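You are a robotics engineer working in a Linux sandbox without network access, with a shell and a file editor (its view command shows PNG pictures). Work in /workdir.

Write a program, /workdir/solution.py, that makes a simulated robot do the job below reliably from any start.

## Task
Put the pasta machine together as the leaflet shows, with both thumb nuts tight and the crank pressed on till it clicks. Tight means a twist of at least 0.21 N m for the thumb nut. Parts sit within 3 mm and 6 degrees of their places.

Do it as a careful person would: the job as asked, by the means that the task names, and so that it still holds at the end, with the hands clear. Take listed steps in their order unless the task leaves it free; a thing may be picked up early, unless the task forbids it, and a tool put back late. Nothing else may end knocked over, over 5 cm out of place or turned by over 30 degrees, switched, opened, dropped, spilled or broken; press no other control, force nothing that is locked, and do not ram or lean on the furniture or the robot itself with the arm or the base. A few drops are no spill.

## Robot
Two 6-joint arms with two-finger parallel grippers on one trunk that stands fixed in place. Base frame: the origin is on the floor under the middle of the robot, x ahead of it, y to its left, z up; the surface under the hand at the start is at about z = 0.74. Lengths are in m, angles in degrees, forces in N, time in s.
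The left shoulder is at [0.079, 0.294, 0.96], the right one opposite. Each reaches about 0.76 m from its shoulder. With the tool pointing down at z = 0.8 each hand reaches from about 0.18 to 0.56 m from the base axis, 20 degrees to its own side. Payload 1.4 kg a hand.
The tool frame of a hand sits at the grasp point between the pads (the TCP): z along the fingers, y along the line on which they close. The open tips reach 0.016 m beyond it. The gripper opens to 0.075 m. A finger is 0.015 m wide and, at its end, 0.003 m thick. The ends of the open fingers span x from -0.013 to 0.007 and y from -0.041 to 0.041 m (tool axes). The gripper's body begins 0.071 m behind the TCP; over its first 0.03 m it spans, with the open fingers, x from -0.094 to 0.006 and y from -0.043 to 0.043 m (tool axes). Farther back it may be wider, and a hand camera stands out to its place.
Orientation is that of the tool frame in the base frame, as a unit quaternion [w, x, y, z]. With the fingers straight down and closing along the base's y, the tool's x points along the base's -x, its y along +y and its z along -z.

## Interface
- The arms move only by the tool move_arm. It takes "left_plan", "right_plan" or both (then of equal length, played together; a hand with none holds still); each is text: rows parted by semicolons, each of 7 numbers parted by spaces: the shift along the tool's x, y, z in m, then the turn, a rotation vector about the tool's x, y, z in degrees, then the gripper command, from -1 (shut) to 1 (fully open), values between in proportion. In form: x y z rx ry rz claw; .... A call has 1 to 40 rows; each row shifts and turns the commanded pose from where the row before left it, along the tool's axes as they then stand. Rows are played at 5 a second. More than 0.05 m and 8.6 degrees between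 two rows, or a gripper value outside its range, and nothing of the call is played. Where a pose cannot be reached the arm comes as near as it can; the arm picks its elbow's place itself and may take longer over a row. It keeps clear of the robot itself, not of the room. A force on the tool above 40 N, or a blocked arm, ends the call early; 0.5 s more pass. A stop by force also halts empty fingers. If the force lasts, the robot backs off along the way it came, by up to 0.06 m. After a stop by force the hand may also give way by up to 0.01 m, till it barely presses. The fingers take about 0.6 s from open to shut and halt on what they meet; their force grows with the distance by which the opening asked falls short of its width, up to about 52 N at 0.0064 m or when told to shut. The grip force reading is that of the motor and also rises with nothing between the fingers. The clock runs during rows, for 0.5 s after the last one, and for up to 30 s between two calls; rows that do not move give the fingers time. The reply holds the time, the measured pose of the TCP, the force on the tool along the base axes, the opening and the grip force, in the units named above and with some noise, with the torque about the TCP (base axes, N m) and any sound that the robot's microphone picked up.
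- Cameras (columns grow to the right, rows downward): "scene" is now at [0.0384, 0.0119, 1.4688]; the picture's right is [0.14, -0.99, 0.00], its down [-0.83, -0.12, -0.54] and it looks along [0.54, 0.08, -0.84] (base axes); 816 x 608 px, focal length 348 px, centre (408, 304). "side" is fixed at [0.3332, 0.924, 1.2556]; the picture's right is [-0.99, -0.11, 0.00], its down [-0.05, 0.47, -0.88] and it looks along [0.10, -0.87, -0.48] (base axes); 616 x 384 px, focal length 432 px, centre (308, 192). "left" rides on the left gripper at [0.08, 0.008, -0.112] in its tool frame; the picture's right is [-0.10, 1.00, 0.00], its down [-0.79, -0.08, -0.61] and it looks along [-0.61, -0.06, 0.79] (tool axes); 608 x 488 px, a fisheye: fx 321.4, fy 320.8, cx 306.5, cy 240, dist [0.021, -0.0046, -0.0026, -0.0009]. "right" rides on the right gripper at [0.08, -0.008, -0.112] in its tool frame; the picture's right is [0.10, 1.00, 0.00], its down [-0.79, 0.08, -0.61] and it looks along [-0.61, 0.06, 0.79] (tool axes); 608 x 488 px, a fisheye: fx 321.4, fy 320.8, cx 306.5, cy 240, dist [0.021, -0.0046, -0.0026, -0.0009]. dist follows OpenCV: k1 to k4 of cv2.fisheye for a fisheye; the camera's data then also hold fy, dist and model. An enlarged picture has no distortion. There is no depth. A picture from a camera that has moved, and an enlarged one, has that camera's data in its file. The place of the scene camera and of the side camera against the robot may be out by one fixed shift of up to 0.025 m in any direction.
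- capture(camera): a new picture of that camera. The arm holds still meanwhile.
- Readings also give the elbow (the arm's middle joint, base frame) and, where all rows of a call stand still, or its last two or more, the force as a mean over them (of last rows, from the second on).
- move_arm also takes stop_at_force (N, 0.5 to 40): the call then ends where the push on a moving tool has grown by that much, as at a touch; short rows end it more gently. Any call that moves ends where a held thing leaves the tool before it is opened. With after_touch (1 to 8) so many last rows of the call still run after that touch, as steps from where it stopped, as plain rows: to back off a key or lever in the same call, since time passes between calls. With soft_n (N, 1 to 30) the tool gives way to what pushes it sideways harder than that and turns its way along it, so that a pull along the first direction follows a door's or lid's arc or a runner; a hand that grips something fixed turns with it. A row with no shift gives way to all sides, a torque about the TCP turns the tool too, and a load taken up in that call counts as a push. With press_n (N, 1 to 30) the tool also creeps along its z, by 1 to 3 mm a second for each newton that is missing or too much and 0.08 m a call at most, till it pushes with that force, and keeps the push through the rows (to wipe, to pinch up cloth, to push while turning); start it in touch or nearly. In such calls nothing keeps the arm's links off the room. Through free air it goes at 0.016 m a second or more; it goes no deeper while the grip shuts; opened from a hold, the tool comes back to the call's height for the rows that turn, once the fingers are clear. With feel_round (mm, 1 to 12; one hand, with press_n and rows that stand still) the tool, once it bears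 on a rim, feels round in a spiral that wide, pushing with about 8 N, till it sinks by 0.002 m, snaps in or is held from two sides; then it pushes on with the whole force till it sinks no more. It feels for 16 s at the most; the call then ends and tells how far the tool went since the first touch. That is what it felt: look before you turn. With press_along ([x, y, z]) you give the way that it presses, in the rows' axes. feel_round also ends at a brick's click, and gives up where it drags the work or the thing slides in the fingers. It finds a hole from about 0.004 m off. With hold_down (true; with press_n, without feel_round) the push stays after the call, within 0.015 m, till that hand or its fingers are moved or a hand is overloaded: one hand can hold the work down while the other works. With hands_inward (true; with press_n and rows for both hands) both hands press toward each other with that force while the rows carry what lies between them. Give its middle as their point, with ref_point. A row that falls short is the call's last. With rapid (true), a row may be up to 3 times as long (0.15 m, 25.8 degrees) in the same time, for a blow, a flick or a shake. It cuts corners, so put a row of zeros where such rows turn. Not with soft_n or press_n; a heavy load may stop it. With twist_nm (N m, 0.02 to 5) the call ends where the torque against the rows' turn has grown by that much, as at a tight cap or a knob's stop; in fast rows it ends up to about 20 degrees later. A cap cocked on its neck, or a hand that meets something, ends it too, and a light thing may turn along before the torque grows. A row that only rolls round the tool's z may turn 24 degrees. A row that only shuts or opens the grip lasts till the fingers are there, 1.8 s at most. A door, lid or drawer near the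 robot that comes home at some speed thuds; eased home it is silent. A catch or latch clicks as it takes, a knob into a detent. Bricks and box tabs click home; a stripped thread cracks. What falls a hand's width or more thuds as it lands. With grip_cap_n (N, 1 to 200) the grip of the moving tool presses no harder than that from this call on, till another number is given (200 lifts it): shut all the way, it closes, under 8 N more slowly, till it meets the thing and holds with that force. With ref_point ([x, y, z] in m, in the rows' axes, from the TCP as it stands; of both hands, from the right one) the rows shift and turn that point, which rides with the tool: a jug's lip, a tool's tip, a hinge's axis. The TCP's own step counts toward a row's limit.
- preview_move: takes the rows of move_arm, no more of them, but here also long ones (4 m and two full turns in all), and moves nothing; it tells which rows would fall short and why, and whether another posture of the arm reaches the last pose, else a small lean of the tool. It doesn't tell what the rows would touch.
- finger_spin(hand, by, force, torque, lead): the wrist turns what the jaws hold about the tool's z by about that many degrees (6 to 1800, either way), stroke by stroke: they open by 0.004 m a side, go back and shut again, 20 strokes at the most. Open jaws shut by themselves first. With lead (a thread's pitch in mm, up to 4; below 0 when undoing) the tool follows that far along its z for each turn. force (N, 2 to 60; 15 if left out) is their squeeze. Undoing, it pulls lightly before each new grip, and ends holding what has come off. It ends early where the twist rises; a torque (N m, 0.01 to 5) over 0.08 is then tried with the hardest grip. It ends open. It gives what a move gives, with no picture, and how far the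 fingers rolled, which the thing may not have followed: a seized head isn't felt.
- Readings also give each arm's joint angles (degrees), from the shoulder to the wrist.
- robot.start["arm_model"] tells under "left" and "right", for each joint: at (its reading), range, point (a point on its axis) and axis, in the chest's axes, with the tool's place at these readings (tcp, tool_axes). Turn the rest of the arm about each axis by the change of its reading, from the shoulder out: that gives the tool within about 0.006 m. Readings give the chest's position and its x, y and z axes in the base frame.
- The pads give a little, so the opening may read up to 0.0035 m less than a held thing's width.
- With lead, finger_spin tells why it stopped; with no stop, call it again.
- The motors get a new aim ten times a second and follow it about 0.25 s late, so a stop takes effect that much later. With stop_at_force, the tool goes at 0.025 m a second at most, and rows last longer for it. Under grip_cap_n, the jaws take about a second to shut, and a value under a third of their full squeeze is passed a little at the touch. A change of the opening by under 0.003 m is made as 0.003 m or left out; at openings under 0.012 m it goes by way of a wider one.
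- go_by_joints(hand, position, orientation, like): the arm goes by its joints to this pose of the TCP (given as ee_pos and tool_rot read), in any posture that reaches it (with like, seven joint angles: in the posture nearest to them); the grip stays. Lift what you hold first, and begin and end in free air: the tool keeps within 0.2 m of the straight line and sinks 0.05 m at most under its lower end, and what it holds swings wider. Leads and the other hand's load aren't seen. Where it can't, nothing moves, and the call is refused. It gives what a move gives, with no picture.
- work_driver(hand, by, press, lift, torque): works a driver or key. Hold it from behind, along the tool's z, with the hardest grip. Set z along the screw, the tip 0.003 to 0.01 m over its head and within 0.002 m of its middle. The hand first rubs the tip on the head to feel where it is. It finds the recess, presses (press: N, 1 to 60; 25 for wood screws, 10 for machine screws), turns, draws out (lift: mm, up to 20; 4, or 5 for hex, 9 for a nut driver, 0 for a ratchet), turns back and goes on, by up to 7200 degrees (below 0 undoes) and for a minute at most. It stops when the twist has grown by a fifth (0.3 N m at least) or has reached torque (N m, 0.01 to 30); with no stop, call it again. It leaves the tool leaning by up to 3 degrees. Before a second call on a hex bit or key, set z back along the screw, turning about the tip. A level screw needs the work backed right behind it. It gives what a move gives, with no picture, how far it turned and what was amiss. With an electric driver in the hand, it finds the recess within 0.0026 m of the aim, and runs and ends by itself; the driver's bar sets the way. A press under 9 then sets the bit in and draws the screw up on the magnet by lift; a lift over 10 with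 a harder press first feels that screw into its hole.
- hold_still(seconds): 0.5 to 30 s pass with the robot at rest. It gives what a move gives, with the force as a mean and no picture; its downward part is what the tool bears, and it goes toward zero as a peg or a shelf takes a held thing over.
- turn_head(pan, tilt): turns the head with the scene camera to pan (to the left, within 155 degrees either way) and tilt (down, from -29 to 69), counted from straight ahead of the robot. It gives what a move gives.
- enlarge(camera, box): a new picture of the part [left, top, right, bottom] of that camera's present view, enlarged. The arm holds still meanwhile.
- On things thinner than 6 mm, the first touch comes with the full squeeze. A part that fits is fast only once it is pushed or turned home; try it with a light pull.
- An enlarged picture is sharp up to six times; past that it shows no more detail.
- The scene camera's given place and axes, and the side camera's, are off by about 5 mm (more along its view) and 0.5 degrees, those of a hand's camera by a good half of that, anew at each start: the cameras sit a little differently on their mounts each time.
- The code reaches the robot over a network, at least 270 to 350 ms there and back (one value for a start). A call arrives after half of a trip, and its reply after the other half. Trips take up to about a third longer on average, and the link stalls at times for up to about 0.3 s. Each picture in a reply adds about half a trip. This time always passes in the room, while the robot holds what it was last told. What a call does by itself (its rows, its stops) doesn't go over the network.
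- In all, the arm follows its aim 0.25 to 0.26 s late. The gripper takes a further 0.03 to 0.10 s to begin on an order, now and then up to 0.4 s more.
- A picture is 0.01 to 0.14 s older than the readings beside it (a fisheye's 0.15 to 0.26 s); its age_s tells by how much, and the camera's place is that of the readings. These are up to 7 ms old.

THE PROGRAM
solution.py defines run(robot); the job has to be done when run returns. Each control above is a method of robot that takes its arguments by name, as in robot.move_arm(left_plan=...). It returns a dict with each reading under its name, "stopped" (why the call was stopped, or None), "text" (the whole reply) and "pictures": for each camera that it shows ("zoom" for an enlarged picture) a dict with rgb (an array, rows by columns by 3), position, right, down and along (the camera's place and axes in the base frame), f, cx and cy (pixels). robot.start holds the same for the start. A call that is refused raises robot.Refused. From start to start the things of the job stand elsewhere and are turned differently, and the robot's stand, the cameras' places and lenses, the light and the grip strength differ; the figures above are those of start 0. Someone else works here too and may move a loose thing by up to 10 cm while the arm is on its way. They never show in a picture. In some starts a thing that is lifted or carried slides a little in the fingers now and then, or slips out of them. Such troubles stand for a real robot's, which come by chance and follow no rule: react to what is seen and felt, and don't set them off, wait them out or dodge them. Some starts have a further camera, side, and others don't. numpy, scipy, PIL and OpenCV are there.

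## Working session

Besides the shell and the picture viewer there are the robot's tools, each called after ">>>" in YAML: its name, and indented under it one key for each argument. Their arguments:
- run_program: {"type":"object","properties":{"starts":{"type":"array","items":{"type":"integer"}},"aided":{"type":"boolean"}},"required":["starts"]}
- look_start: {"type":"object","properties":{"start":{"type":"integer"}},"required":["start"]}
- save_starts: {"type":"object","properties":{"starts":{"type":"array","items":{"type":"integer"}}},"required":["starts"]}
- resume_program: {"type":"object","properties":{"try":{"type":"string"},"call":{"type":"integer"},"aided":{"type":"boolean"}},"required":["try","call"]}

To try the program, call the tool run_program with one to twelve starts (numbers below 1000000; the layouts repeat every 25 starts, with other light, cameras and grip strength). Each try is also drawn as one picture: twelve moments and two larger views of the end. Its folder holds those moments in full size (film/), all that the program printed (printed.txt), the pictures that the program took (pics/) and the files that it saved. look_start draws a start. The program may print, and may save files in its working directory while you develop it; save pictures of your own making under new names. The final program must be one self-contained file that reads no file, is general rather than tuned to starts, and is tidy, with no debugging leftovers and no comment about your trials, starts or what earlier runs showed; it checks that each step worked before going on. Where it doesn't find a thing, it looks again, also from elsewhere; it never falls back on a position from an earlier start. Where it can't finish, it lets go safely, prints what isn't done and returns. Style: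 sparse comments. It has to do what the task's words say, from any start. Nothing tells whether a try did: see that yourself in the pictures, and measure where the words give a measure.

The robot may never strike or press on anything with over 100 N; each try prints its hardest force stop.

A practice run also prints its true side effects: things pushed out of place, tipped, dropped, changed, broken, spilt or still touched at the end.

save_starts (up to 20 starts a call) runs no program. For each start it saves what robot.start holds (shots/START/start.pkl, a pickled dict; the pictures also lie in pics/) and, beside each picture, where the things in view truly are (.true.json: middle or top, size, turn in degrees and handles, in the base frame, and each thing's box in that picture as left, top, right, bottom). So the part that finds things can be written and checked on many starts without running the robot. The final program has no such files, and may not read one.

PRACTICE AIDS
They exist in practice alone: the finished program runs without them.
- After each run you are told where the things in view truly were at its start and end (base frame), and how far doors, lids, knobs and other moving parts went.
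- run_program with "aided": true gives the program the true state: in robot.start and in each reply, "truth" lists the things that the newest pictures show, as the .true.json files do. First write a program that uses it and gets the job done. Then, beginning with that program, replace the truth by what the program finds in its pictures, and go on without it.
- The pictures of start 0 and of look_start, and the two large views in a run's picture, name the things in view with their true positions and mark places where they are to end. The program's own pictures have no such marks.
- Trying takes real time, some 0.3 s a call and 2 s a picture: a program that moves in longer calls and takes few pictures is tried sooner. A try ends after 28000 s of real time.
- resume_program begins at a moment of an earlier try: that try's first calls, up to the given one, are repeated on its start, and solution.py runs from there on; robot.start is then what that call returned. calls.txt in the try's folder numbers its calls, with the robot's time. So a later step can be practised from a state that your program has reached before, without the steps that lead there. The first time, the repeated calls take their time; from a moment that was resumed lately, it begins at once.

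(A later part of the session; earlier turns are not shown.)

View /workdir/tmp/m.png

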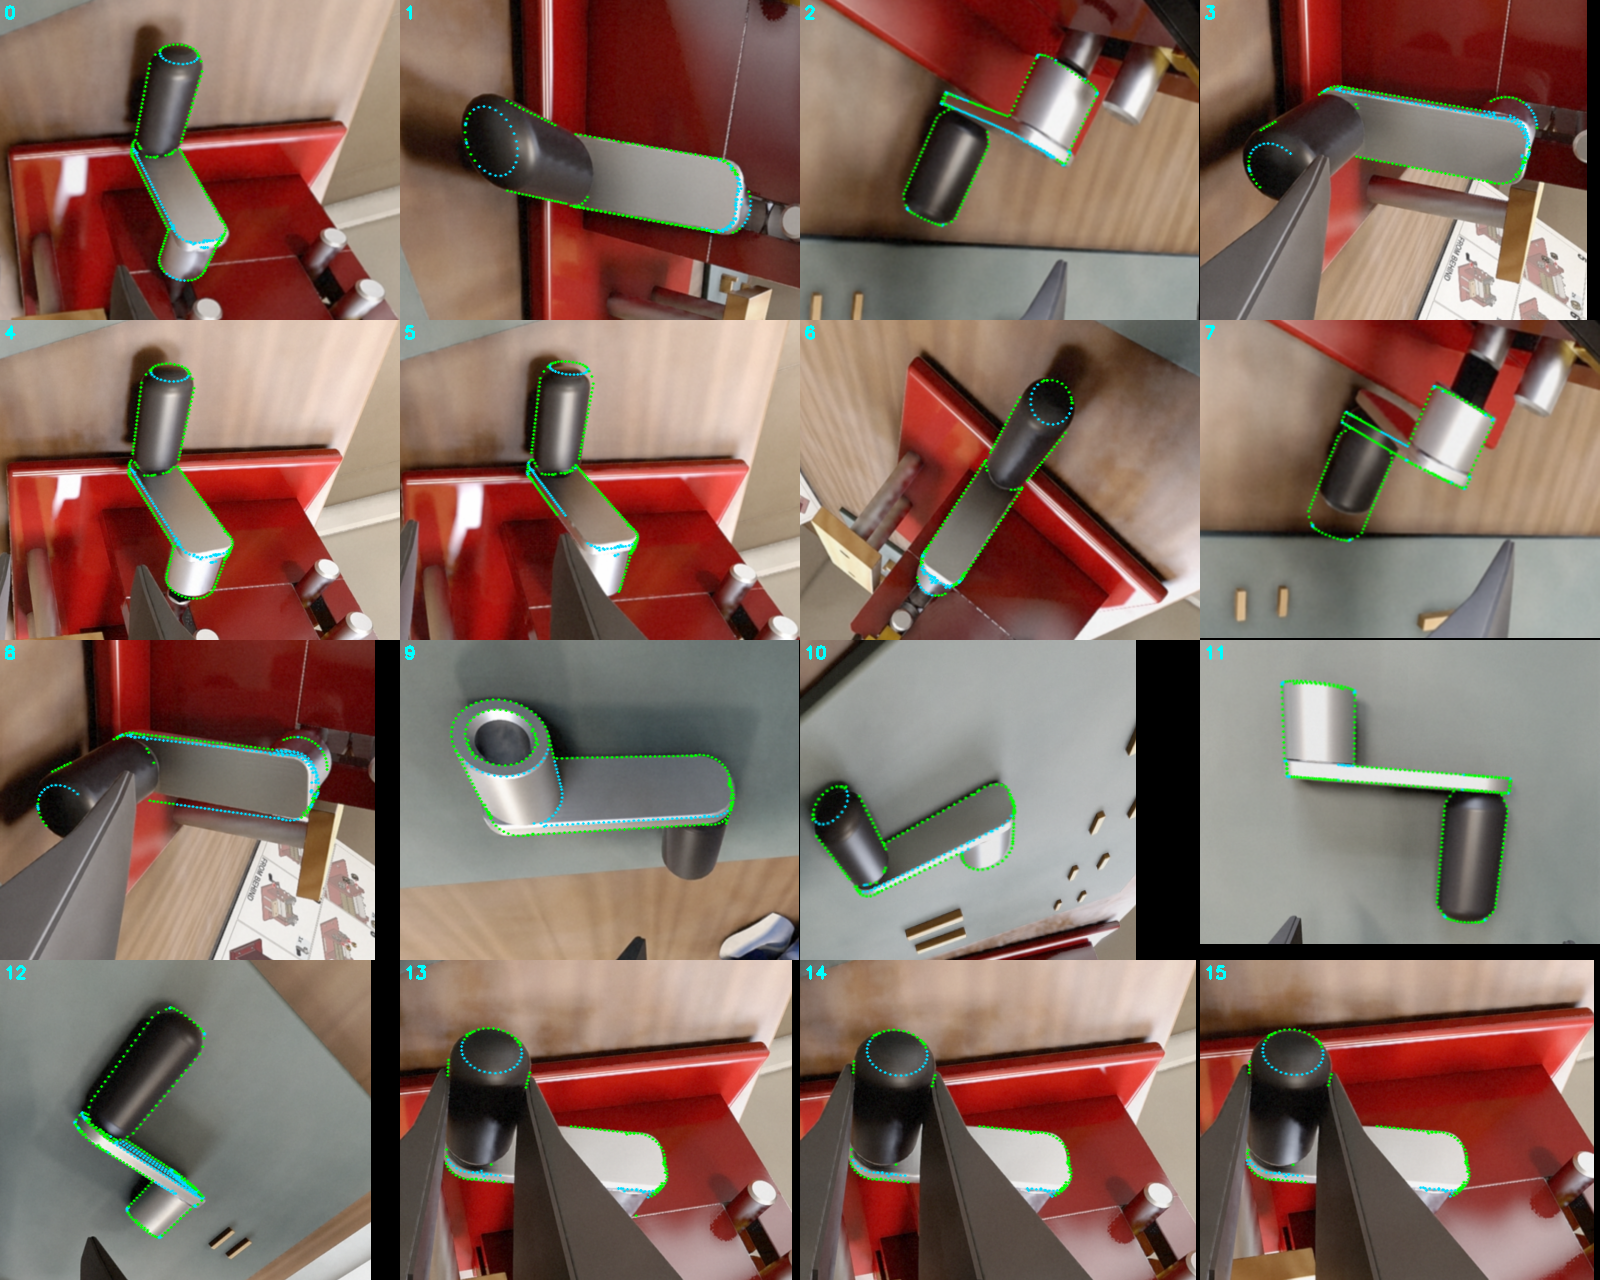

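```bash
cd /workdir; ls; wc -l src/*.py; cat src/15_parts.py
```

```text
data
dev
pics
runs
shots
solution.py
src
start0
tmp
    99 src/00_math.py
   195 src/10_shape.py
   108 src/15_parts.py
   280 src/20_vision.py
   136 src/25_search.py
    71 src/30_kin.py
    67 src/35_hand.py
   204 src/40_arm.py
   214 src/50_scene.py
    79 src/60_grips.py
   217 src/65_plan.py
   125 src/67_stand.py
   188 src/70_moves.py
   184 src/75_hands.py
   265 src/80_fit.py
   139 src/90_job.py
  2571 total
# ---------------------------------------------------------------- the machine's parts (mm)

SIDES = (-1, 1)
PLATES, MID_Y, SLOTS = (-51.2, 81.2), -18.5, (-54.5, 17.5)
PLATE_TOP, STUD_TOP, LOW_AXLE, HIGH_AXLE, THROW = 132.5, 166, 79.8, 110.4, 50.2


def frame_shape():
    solids = [Box((-115, 115), (-93.5, 93.5), (0, 12), RED, 2), Box((-30.3, 60.3), (-90.7, -74.5), (12, 12.2), WHITE, 0)]
    for x in PLATES:
        xs = (x - 6, x + 6)
        solids += [Box(xs, MID_Y + np.array([-60, 60]), (11, 73.3), RED, 0.6),
                   Rod(2, (x, MID_Y), (PLATE_TOP, STUD_TOP), 3, STEEL)]
        solids += [Box(xs, MID_Y + np.array(ys), (72.3, PLATE_TOP), RED)
                   for ys in ((-60, -42.4), (-29.6, 29.6), (42.4, 60))]
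    for s in SIDES:
        post, dowel = (15 + 35 * s, 78), (-104.6, MID_Y + 40 * s)
        solids += [Rod(2, post, (12, 82), 7, STEEL), Rod(2, post, (82, 92), 3.8, STEEL),
                   Rod(2, dowel, (12, 23.3), 4, STEEL, (True, False)), Rod(2, dowel, (23.3, 24.8), (4, 2.5), STEEL)]
    return Shape(solids)


def roller_shape(material, end=90.6, *extra):
    return Shape([Rod(0, (0, 0), (-59, 59), 15.2, material), Rod(0, (0, 0), (-90.6, end), 6, STEEL), *extra])


def bore(k, centre, span, radius):
    return Rod(k, centre, (span[0] - 0.05, span[1] + 0.05), radius, HOLE)


SHAPES = {
    "frame": frame_shape(),
    "grooved roller": roller_shape(BRASS),
    "smooth roller": roller_shape(STEEL),
    "drive roller": roller_shape(STEEL, 81.6, Rod(0, (0, 0), (81.6, 103.5), 5.7, BLACK)),
    "gear": Shape([Rod(0, (0, 0), (-7, 7), 15.7, CREAM), bore(0, (0, 0), (-7, 7), 7.4)], 0.4),
    "block": Shape([Box((-9.5, 9.5), (-11, 11), (0, 12), BRASS, 0.5),
                    Box((-5.75, 5.75), (-5.9, 5.9), (-16.5, 0), BRASS, 0.5),
                    *(Box((6.6 * s, 9.6 * s), (-11, 11), (-4.8, 0), BRASS, 0.5) for s in SIDES)]),
    "keeper": Shape([Box((-13.5, 13.5), (-52.8, 52.8), (0, 10), BLACK), bore(2, (0, 0), (0, 10), 3.66),
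                     *(Box((10.3 * s, 13.5 * s), (-52.8, 52.8), (-4, 0), BLACK, 0.5) for s in SIDES)]),
    "nut": Shape([Rod(2, (0, 0), (4.8, 16.8), 13.6, STEEL), Rod(2, (0, 0), (0, 4.8), 7.7, STEEL, (True, False)),
                  bore(2, (0, 0), (0, 16.8), 3.1)], 0.25),
    "feed table": Shape([Box((-56.1, 56.1), (-24.1, 24.1), (0, 12), WOOD),
                         *(bore(2, (35 * s, 0), (0, 12), 4.4) for s in SIDES)]),
    "guard": Shape([Box((0, 4), (-62.6, 62.6), (0, 121), RED), Box((0, 24.7), (-62.6, 62.6), (117, 121), RED),
                    Box((-22.6, 0), (-62.6, 62.6), (0, 6), RED), Box((0.3, 16.8), (-6.8, 6.8), (121, 143.4), BLACK, 2),
                    *(Box((0, 24.7), (58.6 * s, 62.6 * s), (0, 121), RED) for s in SIDES),
                    *(bore(2, (-12.8, 40 * s), (0, 6), 4.8) for s in SIDES)]),
    "crank": Shape([Rod(0, (0, 0), (0, 20.2), 10.4, STEEL), bore(0, (0, 0), (0, 2), 7.6),
                    Box((20.2, 24.6), (-10.6, 10.6), (-THROW, 0), STEEL, 0.5),
                    *(Rod(0, (0, z), (20.2, 24.6), 10.6, STEEL) for z in (0, -THROW)),
                    Rod(0, (0, -THROW), (24.6, 29.3), (7.5, 10.5), BLACK, (False, False)),
                    Rod(0, (0, -THROW), (29.3, 62.8), 10.5, BLACK, (False, False)),
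                    Rod(0, (0, -THROW), (62.8, 67.3), (10.5, 6.2), BLACK, (False, True))]),
    "mat": Shape([Box((-170, 170), (-135, 135), (0, 9), MAT, 1)], 1),
    "leaflet": Shape([Box((0, 3), (-210, 210), (0, 300), WHITE)], 2),
    "stand": Shape([Box((-80, 162), (-432, 432), (795, 859), OTHER), Rod(2, (0, 0), (600, 795), 75, OTHER)]),
}


class Kind:
    """A sort of part: its colour, the ways it can lie, and the turns that leave it looking the same."""

    def __init__(self, name, colour, rests, axis=Z, order=1, flips=None):
        self.name, self.shape, self.colour, self.rests = name, SHAPES[name], colour, rests
        self.axis, self.round = axis, order > 2
        self.girth = np.sort(self.shape.hi - self.shape.lo)[1 if name != "crank" else 0]
        self.lift = 4.8 * MM * ("roller" in name) + 8 * MM * (name == "feed table")
        self.turns = [turn(axis, 360 * i / order) for i in range(order)]
        if flips is not None:
            self.turns += [turn(flips, 180) @ S for S in self.turns]
        self.turns = np.array(self.turns)

    def attitudes(self, step):
        """The distinct ways to lie on a table, turned about the vertical by steps."""
        for rest in self.rests:
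            up = rest[2, :3]
            alike = sum(angle(S[:3, :3] @ up, up) < 1 for S in self.turns)
            for yaw in np.arange(0, 360 / alike, step):
                yield turn(Z, yaw) @ rest

    def nearest(self, M, like):
        """Of the poses that look the same as M, the one nearest to a given one."""
        options = M @ self.turns
        M = options[np.argmax((options[:, :3, :3] * like[:3, :3]).sum((1, 2)))]
        if self.round:
            M = pose(swing(like[:3, :3] @ self.axis, M[:3, :3] @ self.axis) @ like, M[:3, 3])
        return M


UPRIGHT = np.eye(4)
KINDS = {kind.name: kind for kind in (
    Kind("frame", RED, [UPRIGHT]),
    Kind("leaflet", WHITE, [turn(Y, 29)]),
    Kind("guard", RED, [UPRIGHT, turn(Y, 90), turn(Y, -100)]),
    Kind("grooved roller", BRASS, [UPRIGHT], X, 24, Z),
    Kind("feed table", WOOD, [UPRIGHT], Z, 2),
    Kind("drive roller", STEEL, [UPRIGHT], X, 24),
    Kind("smooth roller", STEEL, [UPRIGHT], X, 24, Z),
    Kind("keeper", BLACK, [UPRIGHT], Z, 2),
    Kind("crank", STEEL, [turn(X, 90), turn(X, -90)]),
    Kind("block", BRASS, [UPRIGHT, turn(Y, 90), turn(X, 90), turn(X, 180)], Z, 2),
    Kind("gear", CREAM, [UPRIGHT, turn(Y, 90)], X, 24, Z),
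    Kind("nut", STEEL, [UPRIGHT, turn(X, 90)], Z, 24),
)}
WEIGHTS = {"guard": 1.0, "grooved roller": 2.0, "feed table": 0.5, "drive roller": 2.0, "smooth roller": 2.0,
           "keeper": 0.5, "crank": 0.5, "block": 0.3, "gear": 0.1, "nut": 0.2}
```

```bash
cd /workdir; cat src/00_math.py src/10_shape.py src/20_vision.py
```

```text
"""Assembles the pasta machine: rollers, gears, blocks, keepers, nuts, feed table, guard, crank."""
import copy
import itertools
from collections import namedtuple

import cv2
import numpy as np
from scipy.optimize import least_squares
from scipy.sparse import coo_matrix, csgraph
from scipy.spatial.transform import Rotation

MM = 0.001
X, Y, Z = np.eye(3)
CUBE = np.array(list(itertools.product((-1, 1), repeat=3)))
TABLE_Z = 0.74
MAT_Z = 0.749


# ---------------------------------------------------------------- rigid motions

def unit(v):
    v = np.asarray(v, float)
    return v / (np.linalg.norm(v, axis=-1, keepdims=True) + 1e-12)


def norm(v):
    return float(np.linalg.norm(v))


def expm(w):
    return cv2.Rodrigues(np.asarray(w, float))[0]


def logm(R):
    return Rotation.from_matrix(R[:3, :3]).as_rotvec()


def pose(R=np.eye(3), p=(0, 0, 0)):
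    M = np.eye(4)
    M[:3, :3], M[:3, 3] = R[:3, :3], p
    return M


def shift(*p):
    return pose(p=p if len(p) == 3 else p[0])


def turn(axis, degrees, about=np.zeros(3)):
    R = expm(unit(axis) * np.radians(degrees))
    return pose(R, about - R @ about)


def inv(M):
    return pose(M[:3, :3].T, -M[:3, :3].T @ M[:3, 3])


def apply(M, points):
    return np.asarray(points) @ M[:3, :3].T + M[:3, 3]


def twist(v):
    return pose(expm(v[3:6]), v[:3])


def untwist(M):
    return np.r_[M[:3, 3], logm(M)]


def angle(a, b):
    return float(np.degrees(np.arccos(np.clip(unit(a) @ unit(b), -1, 1))))


def gap(A, B):
    """Distance and angle between two poses."""
    return norm(A[:3, 3] - B[:3, 3]), np.degrees(norm(logm(A[:3, :3].T @ B[:3, :3])))


def swing(a, b):
    """The least rotation that takes direction a to direction b."""
    axis = np.cross(a, b)
    if norm(axis) < 1e-9:
        axis = np.cross(a, [0.3, 0.5, 0.8])
    return turn(axis, angle(a, b))


def blend(A, B, t):
    return pose(A[:3, :3] @ expm(t * logm(A[:3, :3].T @ B[:3, :3])), A[:3, 3] + t * (B[:3, 3] - A[:3, 3]))


def heading(v):
    return float(np.degrees(np.arctan2(v[1], v[0])))


def wrap(degrees):
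    return (degrees + 180) % 360 - 180


def ramp(v, low, high):
    return np.clip((v - low) / (high - low), 0, 1)
# ---------------------------------------------------------------- solids

RED, BRASS, BLACK, STEEL, WOOD, CREAM, WHITE, HOLE, MAT, HAND, OTHER = range(11)


class Box:
    def __init__(self, xs, ys, zs, material, fillet=0.8):
        self.lo, self.hi = np.sort(np.array([xs, ys, zs], float) * MM, axis=1).T
        self.material, self.fillet = material, fillet * MM

    def cast(self, eye, rays):
        a, b = (self.lo - eye) / rays, (self.hi - eye) / rays
        near = np.minimum(a, b)
        t = near.max(1)
        return np.where((t < np.maximum(a, b).min(1)) & (t > 0), t, np.inf), np.eye(3)[near.argmax(1)]

    def distance(self, points):
        d = np.maximum(self.lo - points, points - self.hi)
        return np.linalg.norm(np.maximum(d, 0), axis=1) + np.minimum(d.max(1), 0)

    def edges(self, eye, spacing):
        lo, hi, r = self.lo, self.hi, self.fillet
        for k, (si, sj) in itertools.product(range(3), itertools.product((-1, 1), repeat=2)):
            i, j = (k + 1) % 3, (k + 2) % 3
            p = np.zeros(3)
            p[i], p[j] = (hi if si > 0 else lo)[i], (hi if sj > 0 else lo)[j]
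            u, v = si * (eye[i] - p[i]), sj * (eye[j] - p[j])
            length = hi[k] - lo[k] - 2 * r
            if (u < 0 and v < 0) or length < spacing / 2:
                continue
            out = (0.707, 0.707) if u > 0 and v > 0 else np.abs([v, u]) / np.hypot(u, v)
            p[i] += si * r * (out[0] - 1)
            p[j] += sj * r * (out[1] - 1)
            n = int(np.ceil(length / spacing))
            points = np.tile(p, (n, 1))
            points[:, k] = lo[k] + r + length * (np.arange(n) + 0.5) / n
            yield points, np.tile(np.eye(3)[k], (n, 1))

    def skin(self, spacing):
        axes = [np.linspace(a, b, int((b - a) / spacing) + 2) for a, b in zip(self.lo, self.hi)]
        points = np.stack(np.meshgrid(*axes), -1).reshape(-1, 3)
        return points[self.distance(points) > -1e-7]


class Rod:
    """A cylinder or cone along axis k; centre gives the two other coordinates in cyclic order."""

    def __init__(self, k, centre, span, radius, material, rims=(True, True)):
        self.k, self.i, self.j = k, (k + 1) % 3, (k + 2) % 3
        self.centre, self.span = np.array(centre, float) * MM, np.array(span, float) * MM
        self.radii = np.broadcast_to(radius, 2) * MM
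        self.slope = (self.radii[1] - self.radii[0]) / (self.span[1] - self.span[0])
        self.material, self.rims = material, rims
        self.order = [self.i, self.j, k]
        self.back = np.argsort(self.order)
        r = self.radii.max()
        self.lo = np.r_[self.centre - r, self.span[0]][self.back]
        self.hi = np.r_[self.centre + r, self.span[1]][self.back]

    def local(self, points):
        return points[..., self.order] - np.r_[self.centre, 0]

    def at(self, phi, s):
        r = self.radii[0] + self.slope * (s - self.span[0])
        phi, s, r = np.broadcast_arrays(phi, s, r)
        points = np.stack([self.centre[0] + r * np.cos(phi), self.centre[1] + r * np.sin(phi), s], -1)
        return points[..., self.back]

    def cast(self, eye, rays):
        o, d, m = self.local(eye), rays[:, self.order], self.slope
        r = self.radii[0] + m * (o[2] - self.span[0])
        a = d[:, 0] ** 2 + d[:, 1] ** 2 - (m * d[:, 2]) ** 2
        b = d[:, 0] * o[0] + d[:, 1] * o[1] - r * m * d[:, 2]
        root = b * b - a * (o[0] ** 2 + o[1] ** 2 - r * r)
        t = (-b - np.sqrt(np.maximum(root, 0))) / a
        p = o + t[:, None] * d
        t = np.where((root > 0) & (t > 0) & (p[:, 2] > self.span[0]) & (p[:, 2] < self.span[1]), t, np.inf)
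        normal = unit(np.c_[unit(p[:, :2]), np.full(len(t), -m)])
        if not self.span[0] < o[2] < self.span[1]:
            end = int(o[2] > self.span[0])
            cap = (self.span[end] - o[2]) / d[:, 2]
            p = o + cap[:, None] * d
            on = (cap > 0) & (np.hypot(p[:, 0], p[:, 1]) < self.radii[end])
            t[on], normal[on] = cap[on], Z
        return t, normal[:, self.back]

    def distance(self, points):
        p = self.local(points)
        u = np.hypot(p[:, 0], p[:, 1]) - np.interp(p[:, 2], self.span, self.radii)
        v = np.maximum(self.span[0] - p[:, 2], p[:, 2] - self.span[1])
        return np.hypot(np.maximum(u, 0), np.maximum(v, 0)) + np.minimum(np.maximum(u, v), 0)

    def edges(self, eye, spacing):
        for s, r, drawn in zip(self.span, self.radii, self.rims):
            if drawn:
                phi = np.linspace(0, 2 * np.pi, max(10, int(7 * r / spacing)), endpoint=False)
                yield self.at(phi, s), np.c_[-np.sin(phi), np.cos(phi), 0 * phi][:, self.back]
        o = self.local(eye)
        ratio = (self.radii[0] + self.slope * (o[2] - self.span[0])) / max(np.hypot(o[0], o[1]), 1e-9)
        n = int(round((self.span[1] - self.span[0]) / spacing))
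        if abs(ratio) < 1 and n and self.material != HOLE:
            for side in (-1, 1):
                phi = np.arctan2(o[1], o[0]) + side * np.arccos(ratio)
                a, b = self.at(phi, self.span)
                yield a + np.outer((np.arange(n) + 0.5) / n, b - a), np.tile(unit(b - a), (n, 1))

    def skin(self, spacing):
        phi = np.linspace(0, 2 * np.pi, max(8, 4 * int(1.6 * self.radii.max() / spacing + 1)), endpoint=False)
        s = np.linspace(*self.span, int((self.span[1] - self.span[0]) / spacing) + 2)
        return self.at(phi[:, None], s[None]).reshape(-1, 3)


class Taper:
    """The solid between two rectangles, each given as (xs, ys, z)."""

    def __init__(self, first, second, material):
        self.vertices = np.array([[(xs[i], ys[j], z) for i, j in ((0, 0), (1, 0), (1, 1), (0, 1))]
                                  for xs, ys, z in (first, second)], float) * MM
        a, b = self.vertices
        self.lines = [(ring[i - 1], ring[i]) for ring in (a, b) for i in range(4)] + list(zip(a, b))
        faces = [(a[0], a[1], a[2]), (b[0], b[1], b[2])] + [(a[i - 1], a[i], b[i]) for i in range(4)]
        normals = unit([np.cross(q - p, r - p) for p, q, r in faces])
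        offsets = (normals * [p for p, _, _ in faces]).sum(1)
        sign = np.sign(offsets - normals @ self.vertices.mean((0, 1)))
        self.normals, self.offsets = normals * sign[:, None], offsets * sign
        self.lo, self.hi, self.material = self.vertices.min((0, 1)), self.vertices.max((0, 1)), material

    def cast(self, eye, rays):
        slope = rays @ self.normals.T
        t = (self.offsets - self.normals @ eye) / np.where(slope == 0, 1e-12, slope)
        enter, leave = np.where(slope < 0, t, -np.inf), np.where(slope < 0, np.inf, t).min(1)
        t = enter.max(1)
        return np.where((t < leave) & (t > 0), t, np.inf), self.normals[enter.argmax(1)]

    def distance(self, points):
        return np.maximum((points @ self.normals.T - self.offsets).max(1), Box.distance(self, points))

    def edges(self, eye, spacing):
        for a, b in self.lines:
            n = int(np.ceil(norm(b - a) / spacing))
            yield a + np.outer((np.arange(n) + 0.5) / n, b - a), np.tile(unit(b - a), (n, 1))

    def skin(self, spacing):
        rings = np.linspace(*self.vertices, int((self.hi[2] - self.lo[2]) / spacing) + 2)
        return np.vstack([np.linspace(ring[i - 1], ring[i], int(norm(ring[i] - ring[i - 1]) / spacing) + 1,
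                                      endpoint=False) for ring in rings for i in range(4)])


class Moved:
    def __init__(self, solid, offset):
        self.solid, self.offset, self.material = solid, offset, solid.material
        self.lo, self.hi = solid.lo + offset, solid.hi + offset

    def cast(self, eye, rays):
        return self.solid.cast(eye - self.offset, rays)

    def edges(self, eye, spacing):
        return ((points + self.offset, tangents) for points, tangents in self.solid.edges(eye - self.offset, spacing))


class Shape:
    def __init__(self, solids, roughness=0.0):
        self.solids, self.roughness = solids, roughness * MM
        self.lo, self.hi = np.min([s.lo for s in solids], 0), np.max([s.hi for s in solids], 0)
        self.bound = Box(*np.c_[self.lo, self.hi] / MM + [-0.5, 0.5], OTHER)
        self.corners = np.array(list(itertools.product(*zip(self.lo, self.hi))))
        self.middle, self.size = (self.lo + self.hi) / 2, norm(self.hi - self.lo)
        self.girth, self.skins = np.sort(self.hi - self.lo)[1], {}

    def cast(self, eye, rays):
        """Depth, normal and material where each ray first meets the shape."""
        depth, normal, material = np.full(len(rays), np.inf), np.zeros_like(rays), np.full(len(rays), OTHER)
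        rays = np.where(np.abs(rays) < 1e-9, 1e-9, rays)
        inside = self.bound.distance(eye[None])[0] < 0
        index = np.flatnonzero(np.isfinite(self.bound.cast(eye, rays)[0]) | inside)
        rays = rays[index]
        for solid in self.solids if len(index) else ():
            t, n = solid.cast(eye, rays)
            nearer = t < depth[index]
            hit = index[nearer]
            depth[hit], normal[hit], material[hit] = t[nearer], n[nearer], solid.material
        return depth, normal, material

    def distance(self, points):
        return np.min([s.distance(points) for s in self.solids if s.material != HOLE], 0)

    def edges(self, eye, spacing):
        points, tangents = zip(*(e for s in self.solids for e in s.edges(eye, spacing)))
        return np.vstack(points), np.vstack(tangents)

    def skin(self, spacing=4 * MM):
        if spacing not in self.skins:
            points = np.vstack([s.skin(spacing) for s in self.solids if s.material != HOLE])
            self.skins[spacing] = points[self.distance(points) > -0.3 * MM]
        return self.skins[spacing]
# ---------------------------------------------------------------- pictures

COLOURED, SHINY = (RED, BRASS, BLACK, STEEL), (BLACK, STEEL)


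def likeness(colours, material):
    """How well colours, taken relative to that of the mats, suit a material."""
    red, green, blue = np.moveaxis(np.log(colours + 0.05), -1, 0)
    pink, warm = red + blue - 2 * green, red - blue
    if material == RED:
        return ramp(pink, 0.3, 0.6) * ramp(warm, 0.1, 0.4)
    if material == BRASS:
        return ramp(-pink, 0.05, 0.3) * ramp(warm, 0.15, 0.4)
    if material == BLACK:
        return ramp(-green, 0.4, 0.9) * ramp(-warm, -0.6, -0.3)
    if material == WOOD:
        return ramp(green, 0.15, 0.45) * ramp(warm, 0.15, 0.35) * ramp(-np.abs(pink + 0.08), -0.3, -0.15)
    if material == CREAM:
        return ramp(-np.abs(warm - 0.22), -0.24, -0.14) * ramp(-np.abs(pink - 0.01), -0.18, -0.1) * ramp(green, -0.5, 0.7)
    if material == MAT:
        return ramp(green - red, -0.16, -0.06) * ramp(-np.abs(blue - green), -0.25, -0.12) * ramp(-np.abs(green), -0.8, -0.4)
    if material == WHITE:
        return ramp(green, 0.15, 0.45) * ramp(-np.abs(warm - 0.1), -0.45, -0.25)
    return ramp(-np.abs(pink - 0.22), -0.2, -0.12) * ramp(-np.abs(warm - 0.03), -0.35, -0.2)


class View:
    """One picture with its lens; pose has the columns right, down, along and position."""

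    def __init__(self, picture, white=np.ones(3), glare=False):
        self.image = cv2.GaussianBlur(picture["rgb"].astype(np.float32), (0, 0), 0.7)
        self.focal = np.array([picture["f"], picture.get("fy", picture["f"])])
        self.centre = np.array([picture["cx"], picture["cy"]]) - 0.5
        self.dist = picture["dist"] if picture.get("model") == "fisheye" else None
        u, _, vt = np.linalg.svd(np.c_[picture["right"], picture["down"], picture["along"]])
        self.pose = pose(u @ vt, picture["position"])
        self.white, self.glare = np.float32(white), glare
        self.noise = 1.5 + 1.5 * float(np.median(np.abs(np.diff(self.image[::4], axis=1)).sum(2)))
        self.cache = {}

    def placed(self, M):
        view = copy.copy(self)
        view.pose = M
        return view

    def halved(self, times):
        if times <= 0:
            return self
        if "half" not in self.cache:
            view = self.cache["half"] = copy.copy(self)
            view.image, view.focal, view.centre = cv2.pyrDown(self.image), self.focal / 2, self.centre / 2
            view.cache = {}
        return self.cache["half"].placed(self.pose).halved(times - 1)

    def cropped(self, pixel, half):
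        view = copy.copy(self)
        left, top = np.clip(pixel - half, 0, np.array(self.image.shape[1::-1]) - 32).astype(int)
        right, bottom = np.maximum(pixel + half, 32).astype(int)
        view.image = self.image[top:bottom, left:right].copy()
        view.centre, view.cache = self.centre - (left, top), {}
        return view

    def scale(self, point):
        return self.focal[0] / max(norm(point - self.pose[:3, 3]), 0.08)

    def bend(self, t):
        return t * np.polyval([*self.dist[::-1], 1], t * t)

    def project(self, points):
        if self.dist is None:
            return points[:, :2] / np.maximum(points[:, 2:], 1e-4) * self.focal + self.centre
        r = np.hypot(points[:, 0], points[:, 1]) + 1e-12
        t = np.minimum(np.arctan2(r, points[:, 2]), 1.4)
        return points[:, :2] * (self.bend(t) / r)[:, None] * self.focal + self.centre

    def pixels(self, points):
        return self.project((np.atleast_2d(points) - self.pose[:3, 3]) @ self.pose[:3, :3])

    def rays(self, pixels):
        p = (np.atleast_2d(pixels) - self.centre) / self.focal
        if self.dist is None:
            return unit(np.c_[p, np.ones(len(p))]) @ self.pose[:3, :3].T
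        grid = np.linspace(0, 1.4, 400)
        t = np.interp(np.hypot(p[:, 0], p[:, 1]), self.bend(grid), grid)
        return np.c_[unit(p) * np.sin(t)[:, None], np.cos(t)] @ self.pose[:3, :3].T

    def on_plane(self, pixels, z):
        rays = self.rays(pixels)
        return self.pose[:3, 3] + rays * ((z - self.pose[2, 3]) / np.minimum(rays[:, 2:], -0.01))

    def shows(self, pixels, margin=3):
        ok = np.all((pixels > margin) & (pixels < np.array(self.image.shape[1::-1]) - 1 - margin), axis=-1)
        return ok & (np.linalg.norm((pixels - self.centre) / self.focal, axis=-1) < (9 if self.dist is None else 1.03))

    def colours(self, pixels):
        maps = pixels.reshape(len(pixels), -1, 2).astype(np.float32)
        found = cv2.remap(self.image, maps, None, cv2.INTER_LINEAR, borderMode=cv2.BORDER_REPLICATE)
        return found.reshape(*pixels.shape[:-1], 3)

    def like(self, material):
        if material not in self.cache:
            self.cache[material] = likeness(self.image / self.white, material)
        return self.cache[material]

    def ridges(self):
        """How much of an edge there is near each pixel, for eight directions of its normal."""
        if "ridges" not in self.cache:
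            gx, gy = (cv2.Sobel(self.image, cv2.CV_32F, a, 1 - a, scale=0.25) for a in (1, 0))
            xx, yy, xy = ((a * b).sum(2) for a, b in ((gx, gx), (gy, gy), (gx, gy)))
            layers = []
            for phi in np.arange(8) * np.pi / 4:
                lead = np.maximum((xx - yy) * np.float32(np.cos(phi)) + xy * np.float32(2 * np.sin(phi)), 0)
                layer = (lead / (xx + yy + 1e-3)) ** 2 * lead / (lead + np.float32((4 * self.noise) ** 2))
                layers.append((layer + cv2.dilate(layer, np.ones((3, 3), np.uint8))) / 2)
            self.cache["ridges"] = np.array(layers)
        return self.cache["ridges"]


def trace(bodies, eye, rays):
    """What rays meet first among bodies, each given as (shape, pose)."""
    depth, normal = np.full(len(rays), np.inf), np.zeros_like(rays)
    material, owner = np.full(len(rays), OTHER), np.full(len(rays), -1)
    for index, (shape, M) in enumerate(bodies):
        t, n, m = shape.cast(apply(inv(M), eye), rays @ M[:3, :3])
        nearer = t < depth
        depth[nearer], normal[nearer], material[nearer], owner[nearer] = t[nearer], n[nearer], m[nearer], index
    return depth, normal, material, owner


Outline = namedtuple("Outline", "points pixels normals materials weights")


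def outline(view, shape, M, others=(), step=5):
    """The visible edges of a shape at pose M, with the material on either side of each."""
    eye, scale = view.pose[:3, 3], view.scale(apply(M, shape.middle))
    points, tangents = shape.edges(apply(inv(M), eye), np.clip(step / scale, shape.size / 70, shape.size / 12))
    seen = apply(M, points)
    pixels = view.pixels(seen)
    along = view.pixels(apply(M, points + 1e-4 * tangents)) - pixels
    length = np.linalg.norm(along, axis=1) / (1e-4 * scale)
    keep = view.shows(pixels) & (length > 0.2)
    points, pixels, distance = points[keep], pixels[keep], np.linalg.norm(seen[keep] - eye, axis=1)
    normals = unit(along[keep] @ [[0, 1], [-1, 0]])
    reach = normals * ((0.6 * MM + shape.size / 300) * view.focal[0] / distance)[:, None]
    found = trace([(shape, M), *others], eye, view.rays(np.vstack([pixels - reach, pixels + reach])))
    depth, normal, material, owner = (a.reshape(2, len(points), *a.shape[1:]) for a in found)
    behind = np.minimum(depth - distance, 1)
    own = (owner == 0) & (np.abs(behind) < 7 * MM)
    contrast = material[0] != material[1]
    crease = (np.abs((normal[0] * normal[1]).sum(1)) < 0.8) | (np.abs(behind[0] - behind[1]) > 7 * MM)
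    weights = np.minimum(length[keep], 1) * np.where(contrast, 1, np.where(material[0] == BLACK, 0.15 + 0.25 * view.glare, 0.5))
    keep = own.any(0) & (own | (behind > -2 * MM)).all(0) & (contrast | crease)
    return Outline(points[keep], pixels[keep], normals[keep], material.T[keep], weights[keep])


# ---------------------------------------------------------------- fitting shapes to pictures

def peaks(profiles):
    a, b, c = profiles[:, :-2], profiles[:, 1:-1], profiles[:, 2:]
    peak = (b > a) & (b >= c)
    return peak, np.where(peak, 0.5 * (a - c) / np.minimum(a - 2 * b + c, -1e-6), 0)


def sides(line):
    """For each telling material, the outline points that border it, and on which side it lies."""
    for material in COLOURED:
        sign = np.diff((line.materials == material).astype(int), axis=1)[:, 0]
        rows = np.flatnonzero(sign * (line.materials.min(1) == material))
        if len(rows):
            yield material, rows, sign[rows]


def edge_candidates(view, line, reach):
    """Offsets along each outline point's normal at which an edge lies, and how well each suits."""
    steps = np.arange(-reach - 3, reach + 4)
    pixels = line.pixels[:, None] + steps[None, :, None] * line.normals[:, None]
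    aside = 1.5 * (line.normals @ [[0, -1], [1, 0]])[:, None]
    left, middle, right = (view.colours(pixels + k * aside) for k in (-1, 0, 1))
    colours = (left + middle + right) / 3
    slope = np.linalg.norm(colours[:, 3:-1] - colours[:, 1:-3], axis=2)
    across = np.linalg.norm(right - left, axis=2)[:, 3:-3] / 1.5
    peak, offsets = peaks(slope)
    power = slope[:, 1:-1] ** 2
    suits = peak * power / (power + (3 * view.noise) ** 2) * (power / (power + across ** 2 + 1e-6)) ** 2
    for material, rows, sign in sides(line):
        like = likeness(colours[rows] / view.white, material)
        rise = sign[:, None] * (like[:, 4:] + like[:, 3:-1] - like[:, 1:-3] - like[:, :-4]) / 2
        peak, finer = peaks(rise)
        rise = rise[:, 1:-1]
        untinted = 0.7 if view.glare and material in SHINY else 0.35
        plain, tinted = suits[rows] * np.clip(untinted + 0.9 * rise, 0.1, 1), 0.7 * peak * np.maximum(rise, 0) ** 2
        tinted *= cv2.dilate(plain, np.ones((1, 5), np.uint8)) < 0.6
        suits[rows], offsets[rows] = np.maximum(plain, tinted), np.where(tinted > plain, finer, offsets[rows])
    return steps[3:-3] + offsets, suits


def nudged(M, middle, step):
    centre, R = apply(M, middle), expm(step[3:])
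    return pose(R, centre + step[:3] - R @ centre) @ M


Fit = namedtuple("Fit", "pose support evidence information")


def fit(view, shape, M, spread, others=(), blur=2 * MM, finest=0.2 * MM, anchor=None):
    """Draws a shape onto the picture's edges; spread (3 x mm, 3 x degrees) says how far it may lie from anchor."""
    anchor = M if anchor is None else anchor
    prior = np.diag((np.array(spread) * ([MM] * 3 + [np.pi / 180] * 3)) ** -2.0)
    scale = view.scale(apply(M, shape.middle))
    finest = max(finest, shape.roughness, 0.9 / scale)
    stages = np.geomspace(max(blur, finest), finest, 2 + int(1.5 * np.log2(max(blur / finest, 1))))
    for width in stages:
        level = max(0, int(np.log2(width * scale / 1.2)))
        small, sigma = view.halved(level), width * scale / 2 ** level
        line = outline(small, shape, M, others)
        if len(line.points) < 8:
            return Fit(M, 0.0, 0.0, prior * 0)
        offsets, suits = edge_candidates(small, line, int(3 * sigma) + 2)
        J = np.stack([((small.pixels(apply(nudged(M, shape.middle, 1e-5 * e), line.points)) - line.pixels)
                       * line.normals).sum(1) / 1e-5 for e in np.eye(6)], 1)
        away = np.r_[apply(M, shape.middle) - apply(anchor, shape.middle), logm(M @ inv(anchor))]
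        step = np.zeros(6)
        for _ in range(6):
            shares = suits * np.exp(-0.5 * ((offsets - (J @ step)[:, None]) / sigma) ** 2)
            total = shares.sum(1)
            weights = 0.3 * line.weights * total / (total + 0.15) / sigma ** 2
            information = J.T @ (J * weights[:, None])
            aims = (shares * offsets).sum(1) / (total + 1e-9)
            step = np.linalg.solve(information + prior, J.T @ (weights * aims) - prior @ away)
        M = nudged(M, shape.middle, step)
    support = float(np.average(shares.max(1), weights=line.weights))
    return Fit(M, support, (support - 0.25) * np.sqrt(line.weights.sum()), information)


def slide(view, shape, M, reach, others=(), grain=None):
    """The best place for a shape within reach of M, by shifts in the picture alone, and its score."""
    centre = apply(M, shape.middle)
    small = view.halved(int(round(np.log2((grain or min(shape.size / 45, shape.girth / 12)) * view.scale(centre)))))
    line = outline(small, shape, M, others, step=2.5)
    if len(line.points) < 8:
        return M, 0.0
    n = int(reach * small.scale(centre)) + 1
    moves = np.mgrid[-n:n + 1, -n:n + 1].reshape(2, -1).T
    moves = moves[np.hypot(*moves.T) <= n]
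    height, width = small.image.shape[:2]

    def under(layer, pixels, first=0):
        x, y = np.round(pixels).astype(np.int32).T
        index = (first * height + y) * width + x
        return layer.take(index[None] + (moves[:, 1] * width + moves[:, 0])[:, None], mode="clip")

    bins = np.round(np.arctan2(line.normals[:, 1], line.normals[:, 0]) * 8 / np.pi).astype(np.int32) % 8
    suits = under(small.ridges(), line.pixels, bins)
    for material, rows, sign in sides(line):
        inward = 1.4 * sign[:, None] * line.normals[rows]
        rise = np.subtract(*(under(small.like(material), line.pixels[rows] + k * inward) for k in (1, -1)))
        suits[:, rows] = np.maximum(suits[:, rows] * np.clip(0.35 + 0.9 * rise, 0.1, 1), 0.8 * rise)
    scores = suits @ line.weights / line.weights.sum()
    ray = small.rays(small.pixels(centre) + moves[scores.argmax()])[0]
    eye = view.pose[:3, 3]
    return shift(eye + ray * norm(centre - eye) - centre) @ M, float(scores.max())


def refine(view, shape, M, spread, others=(), reach=8 * MM, blur=1.5 * MM, enough=0.0):
    """Fits a shape from where it is expected and from nearby; until the support is enough, from more starts."""
    random, scale = np.random.default_rng(1), np.array(spread) * ([MM] * 3 + [np.pi / 180] * 3)

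    def worth(found):
        away = np.r_[apply(found.pose, shape.middle) - apply(M, shape.middle), logm(found.pose @ inv(M))]
        return found.evidence - 0.03 * min(norm(away / scale), 7) ** 2

    starts = (M, slide(view, shape, M, reach, others)[0])
    best = max((fit(view, shape, start, spread, others, blur, anchor=M) for start in starts), key=worth)
    for i in range(36):
        if best.support >= enough:
            break
        start = nudged((M, best.pose)[i % 2], shape.middle, scale * random.normal(size=6))
        start = slide(view, shape, start, reach, others)[0]
        best = max(best, fit(view, shape, start, spread, others, 2 * blur, anchor=M), key=worth)
    return best
```

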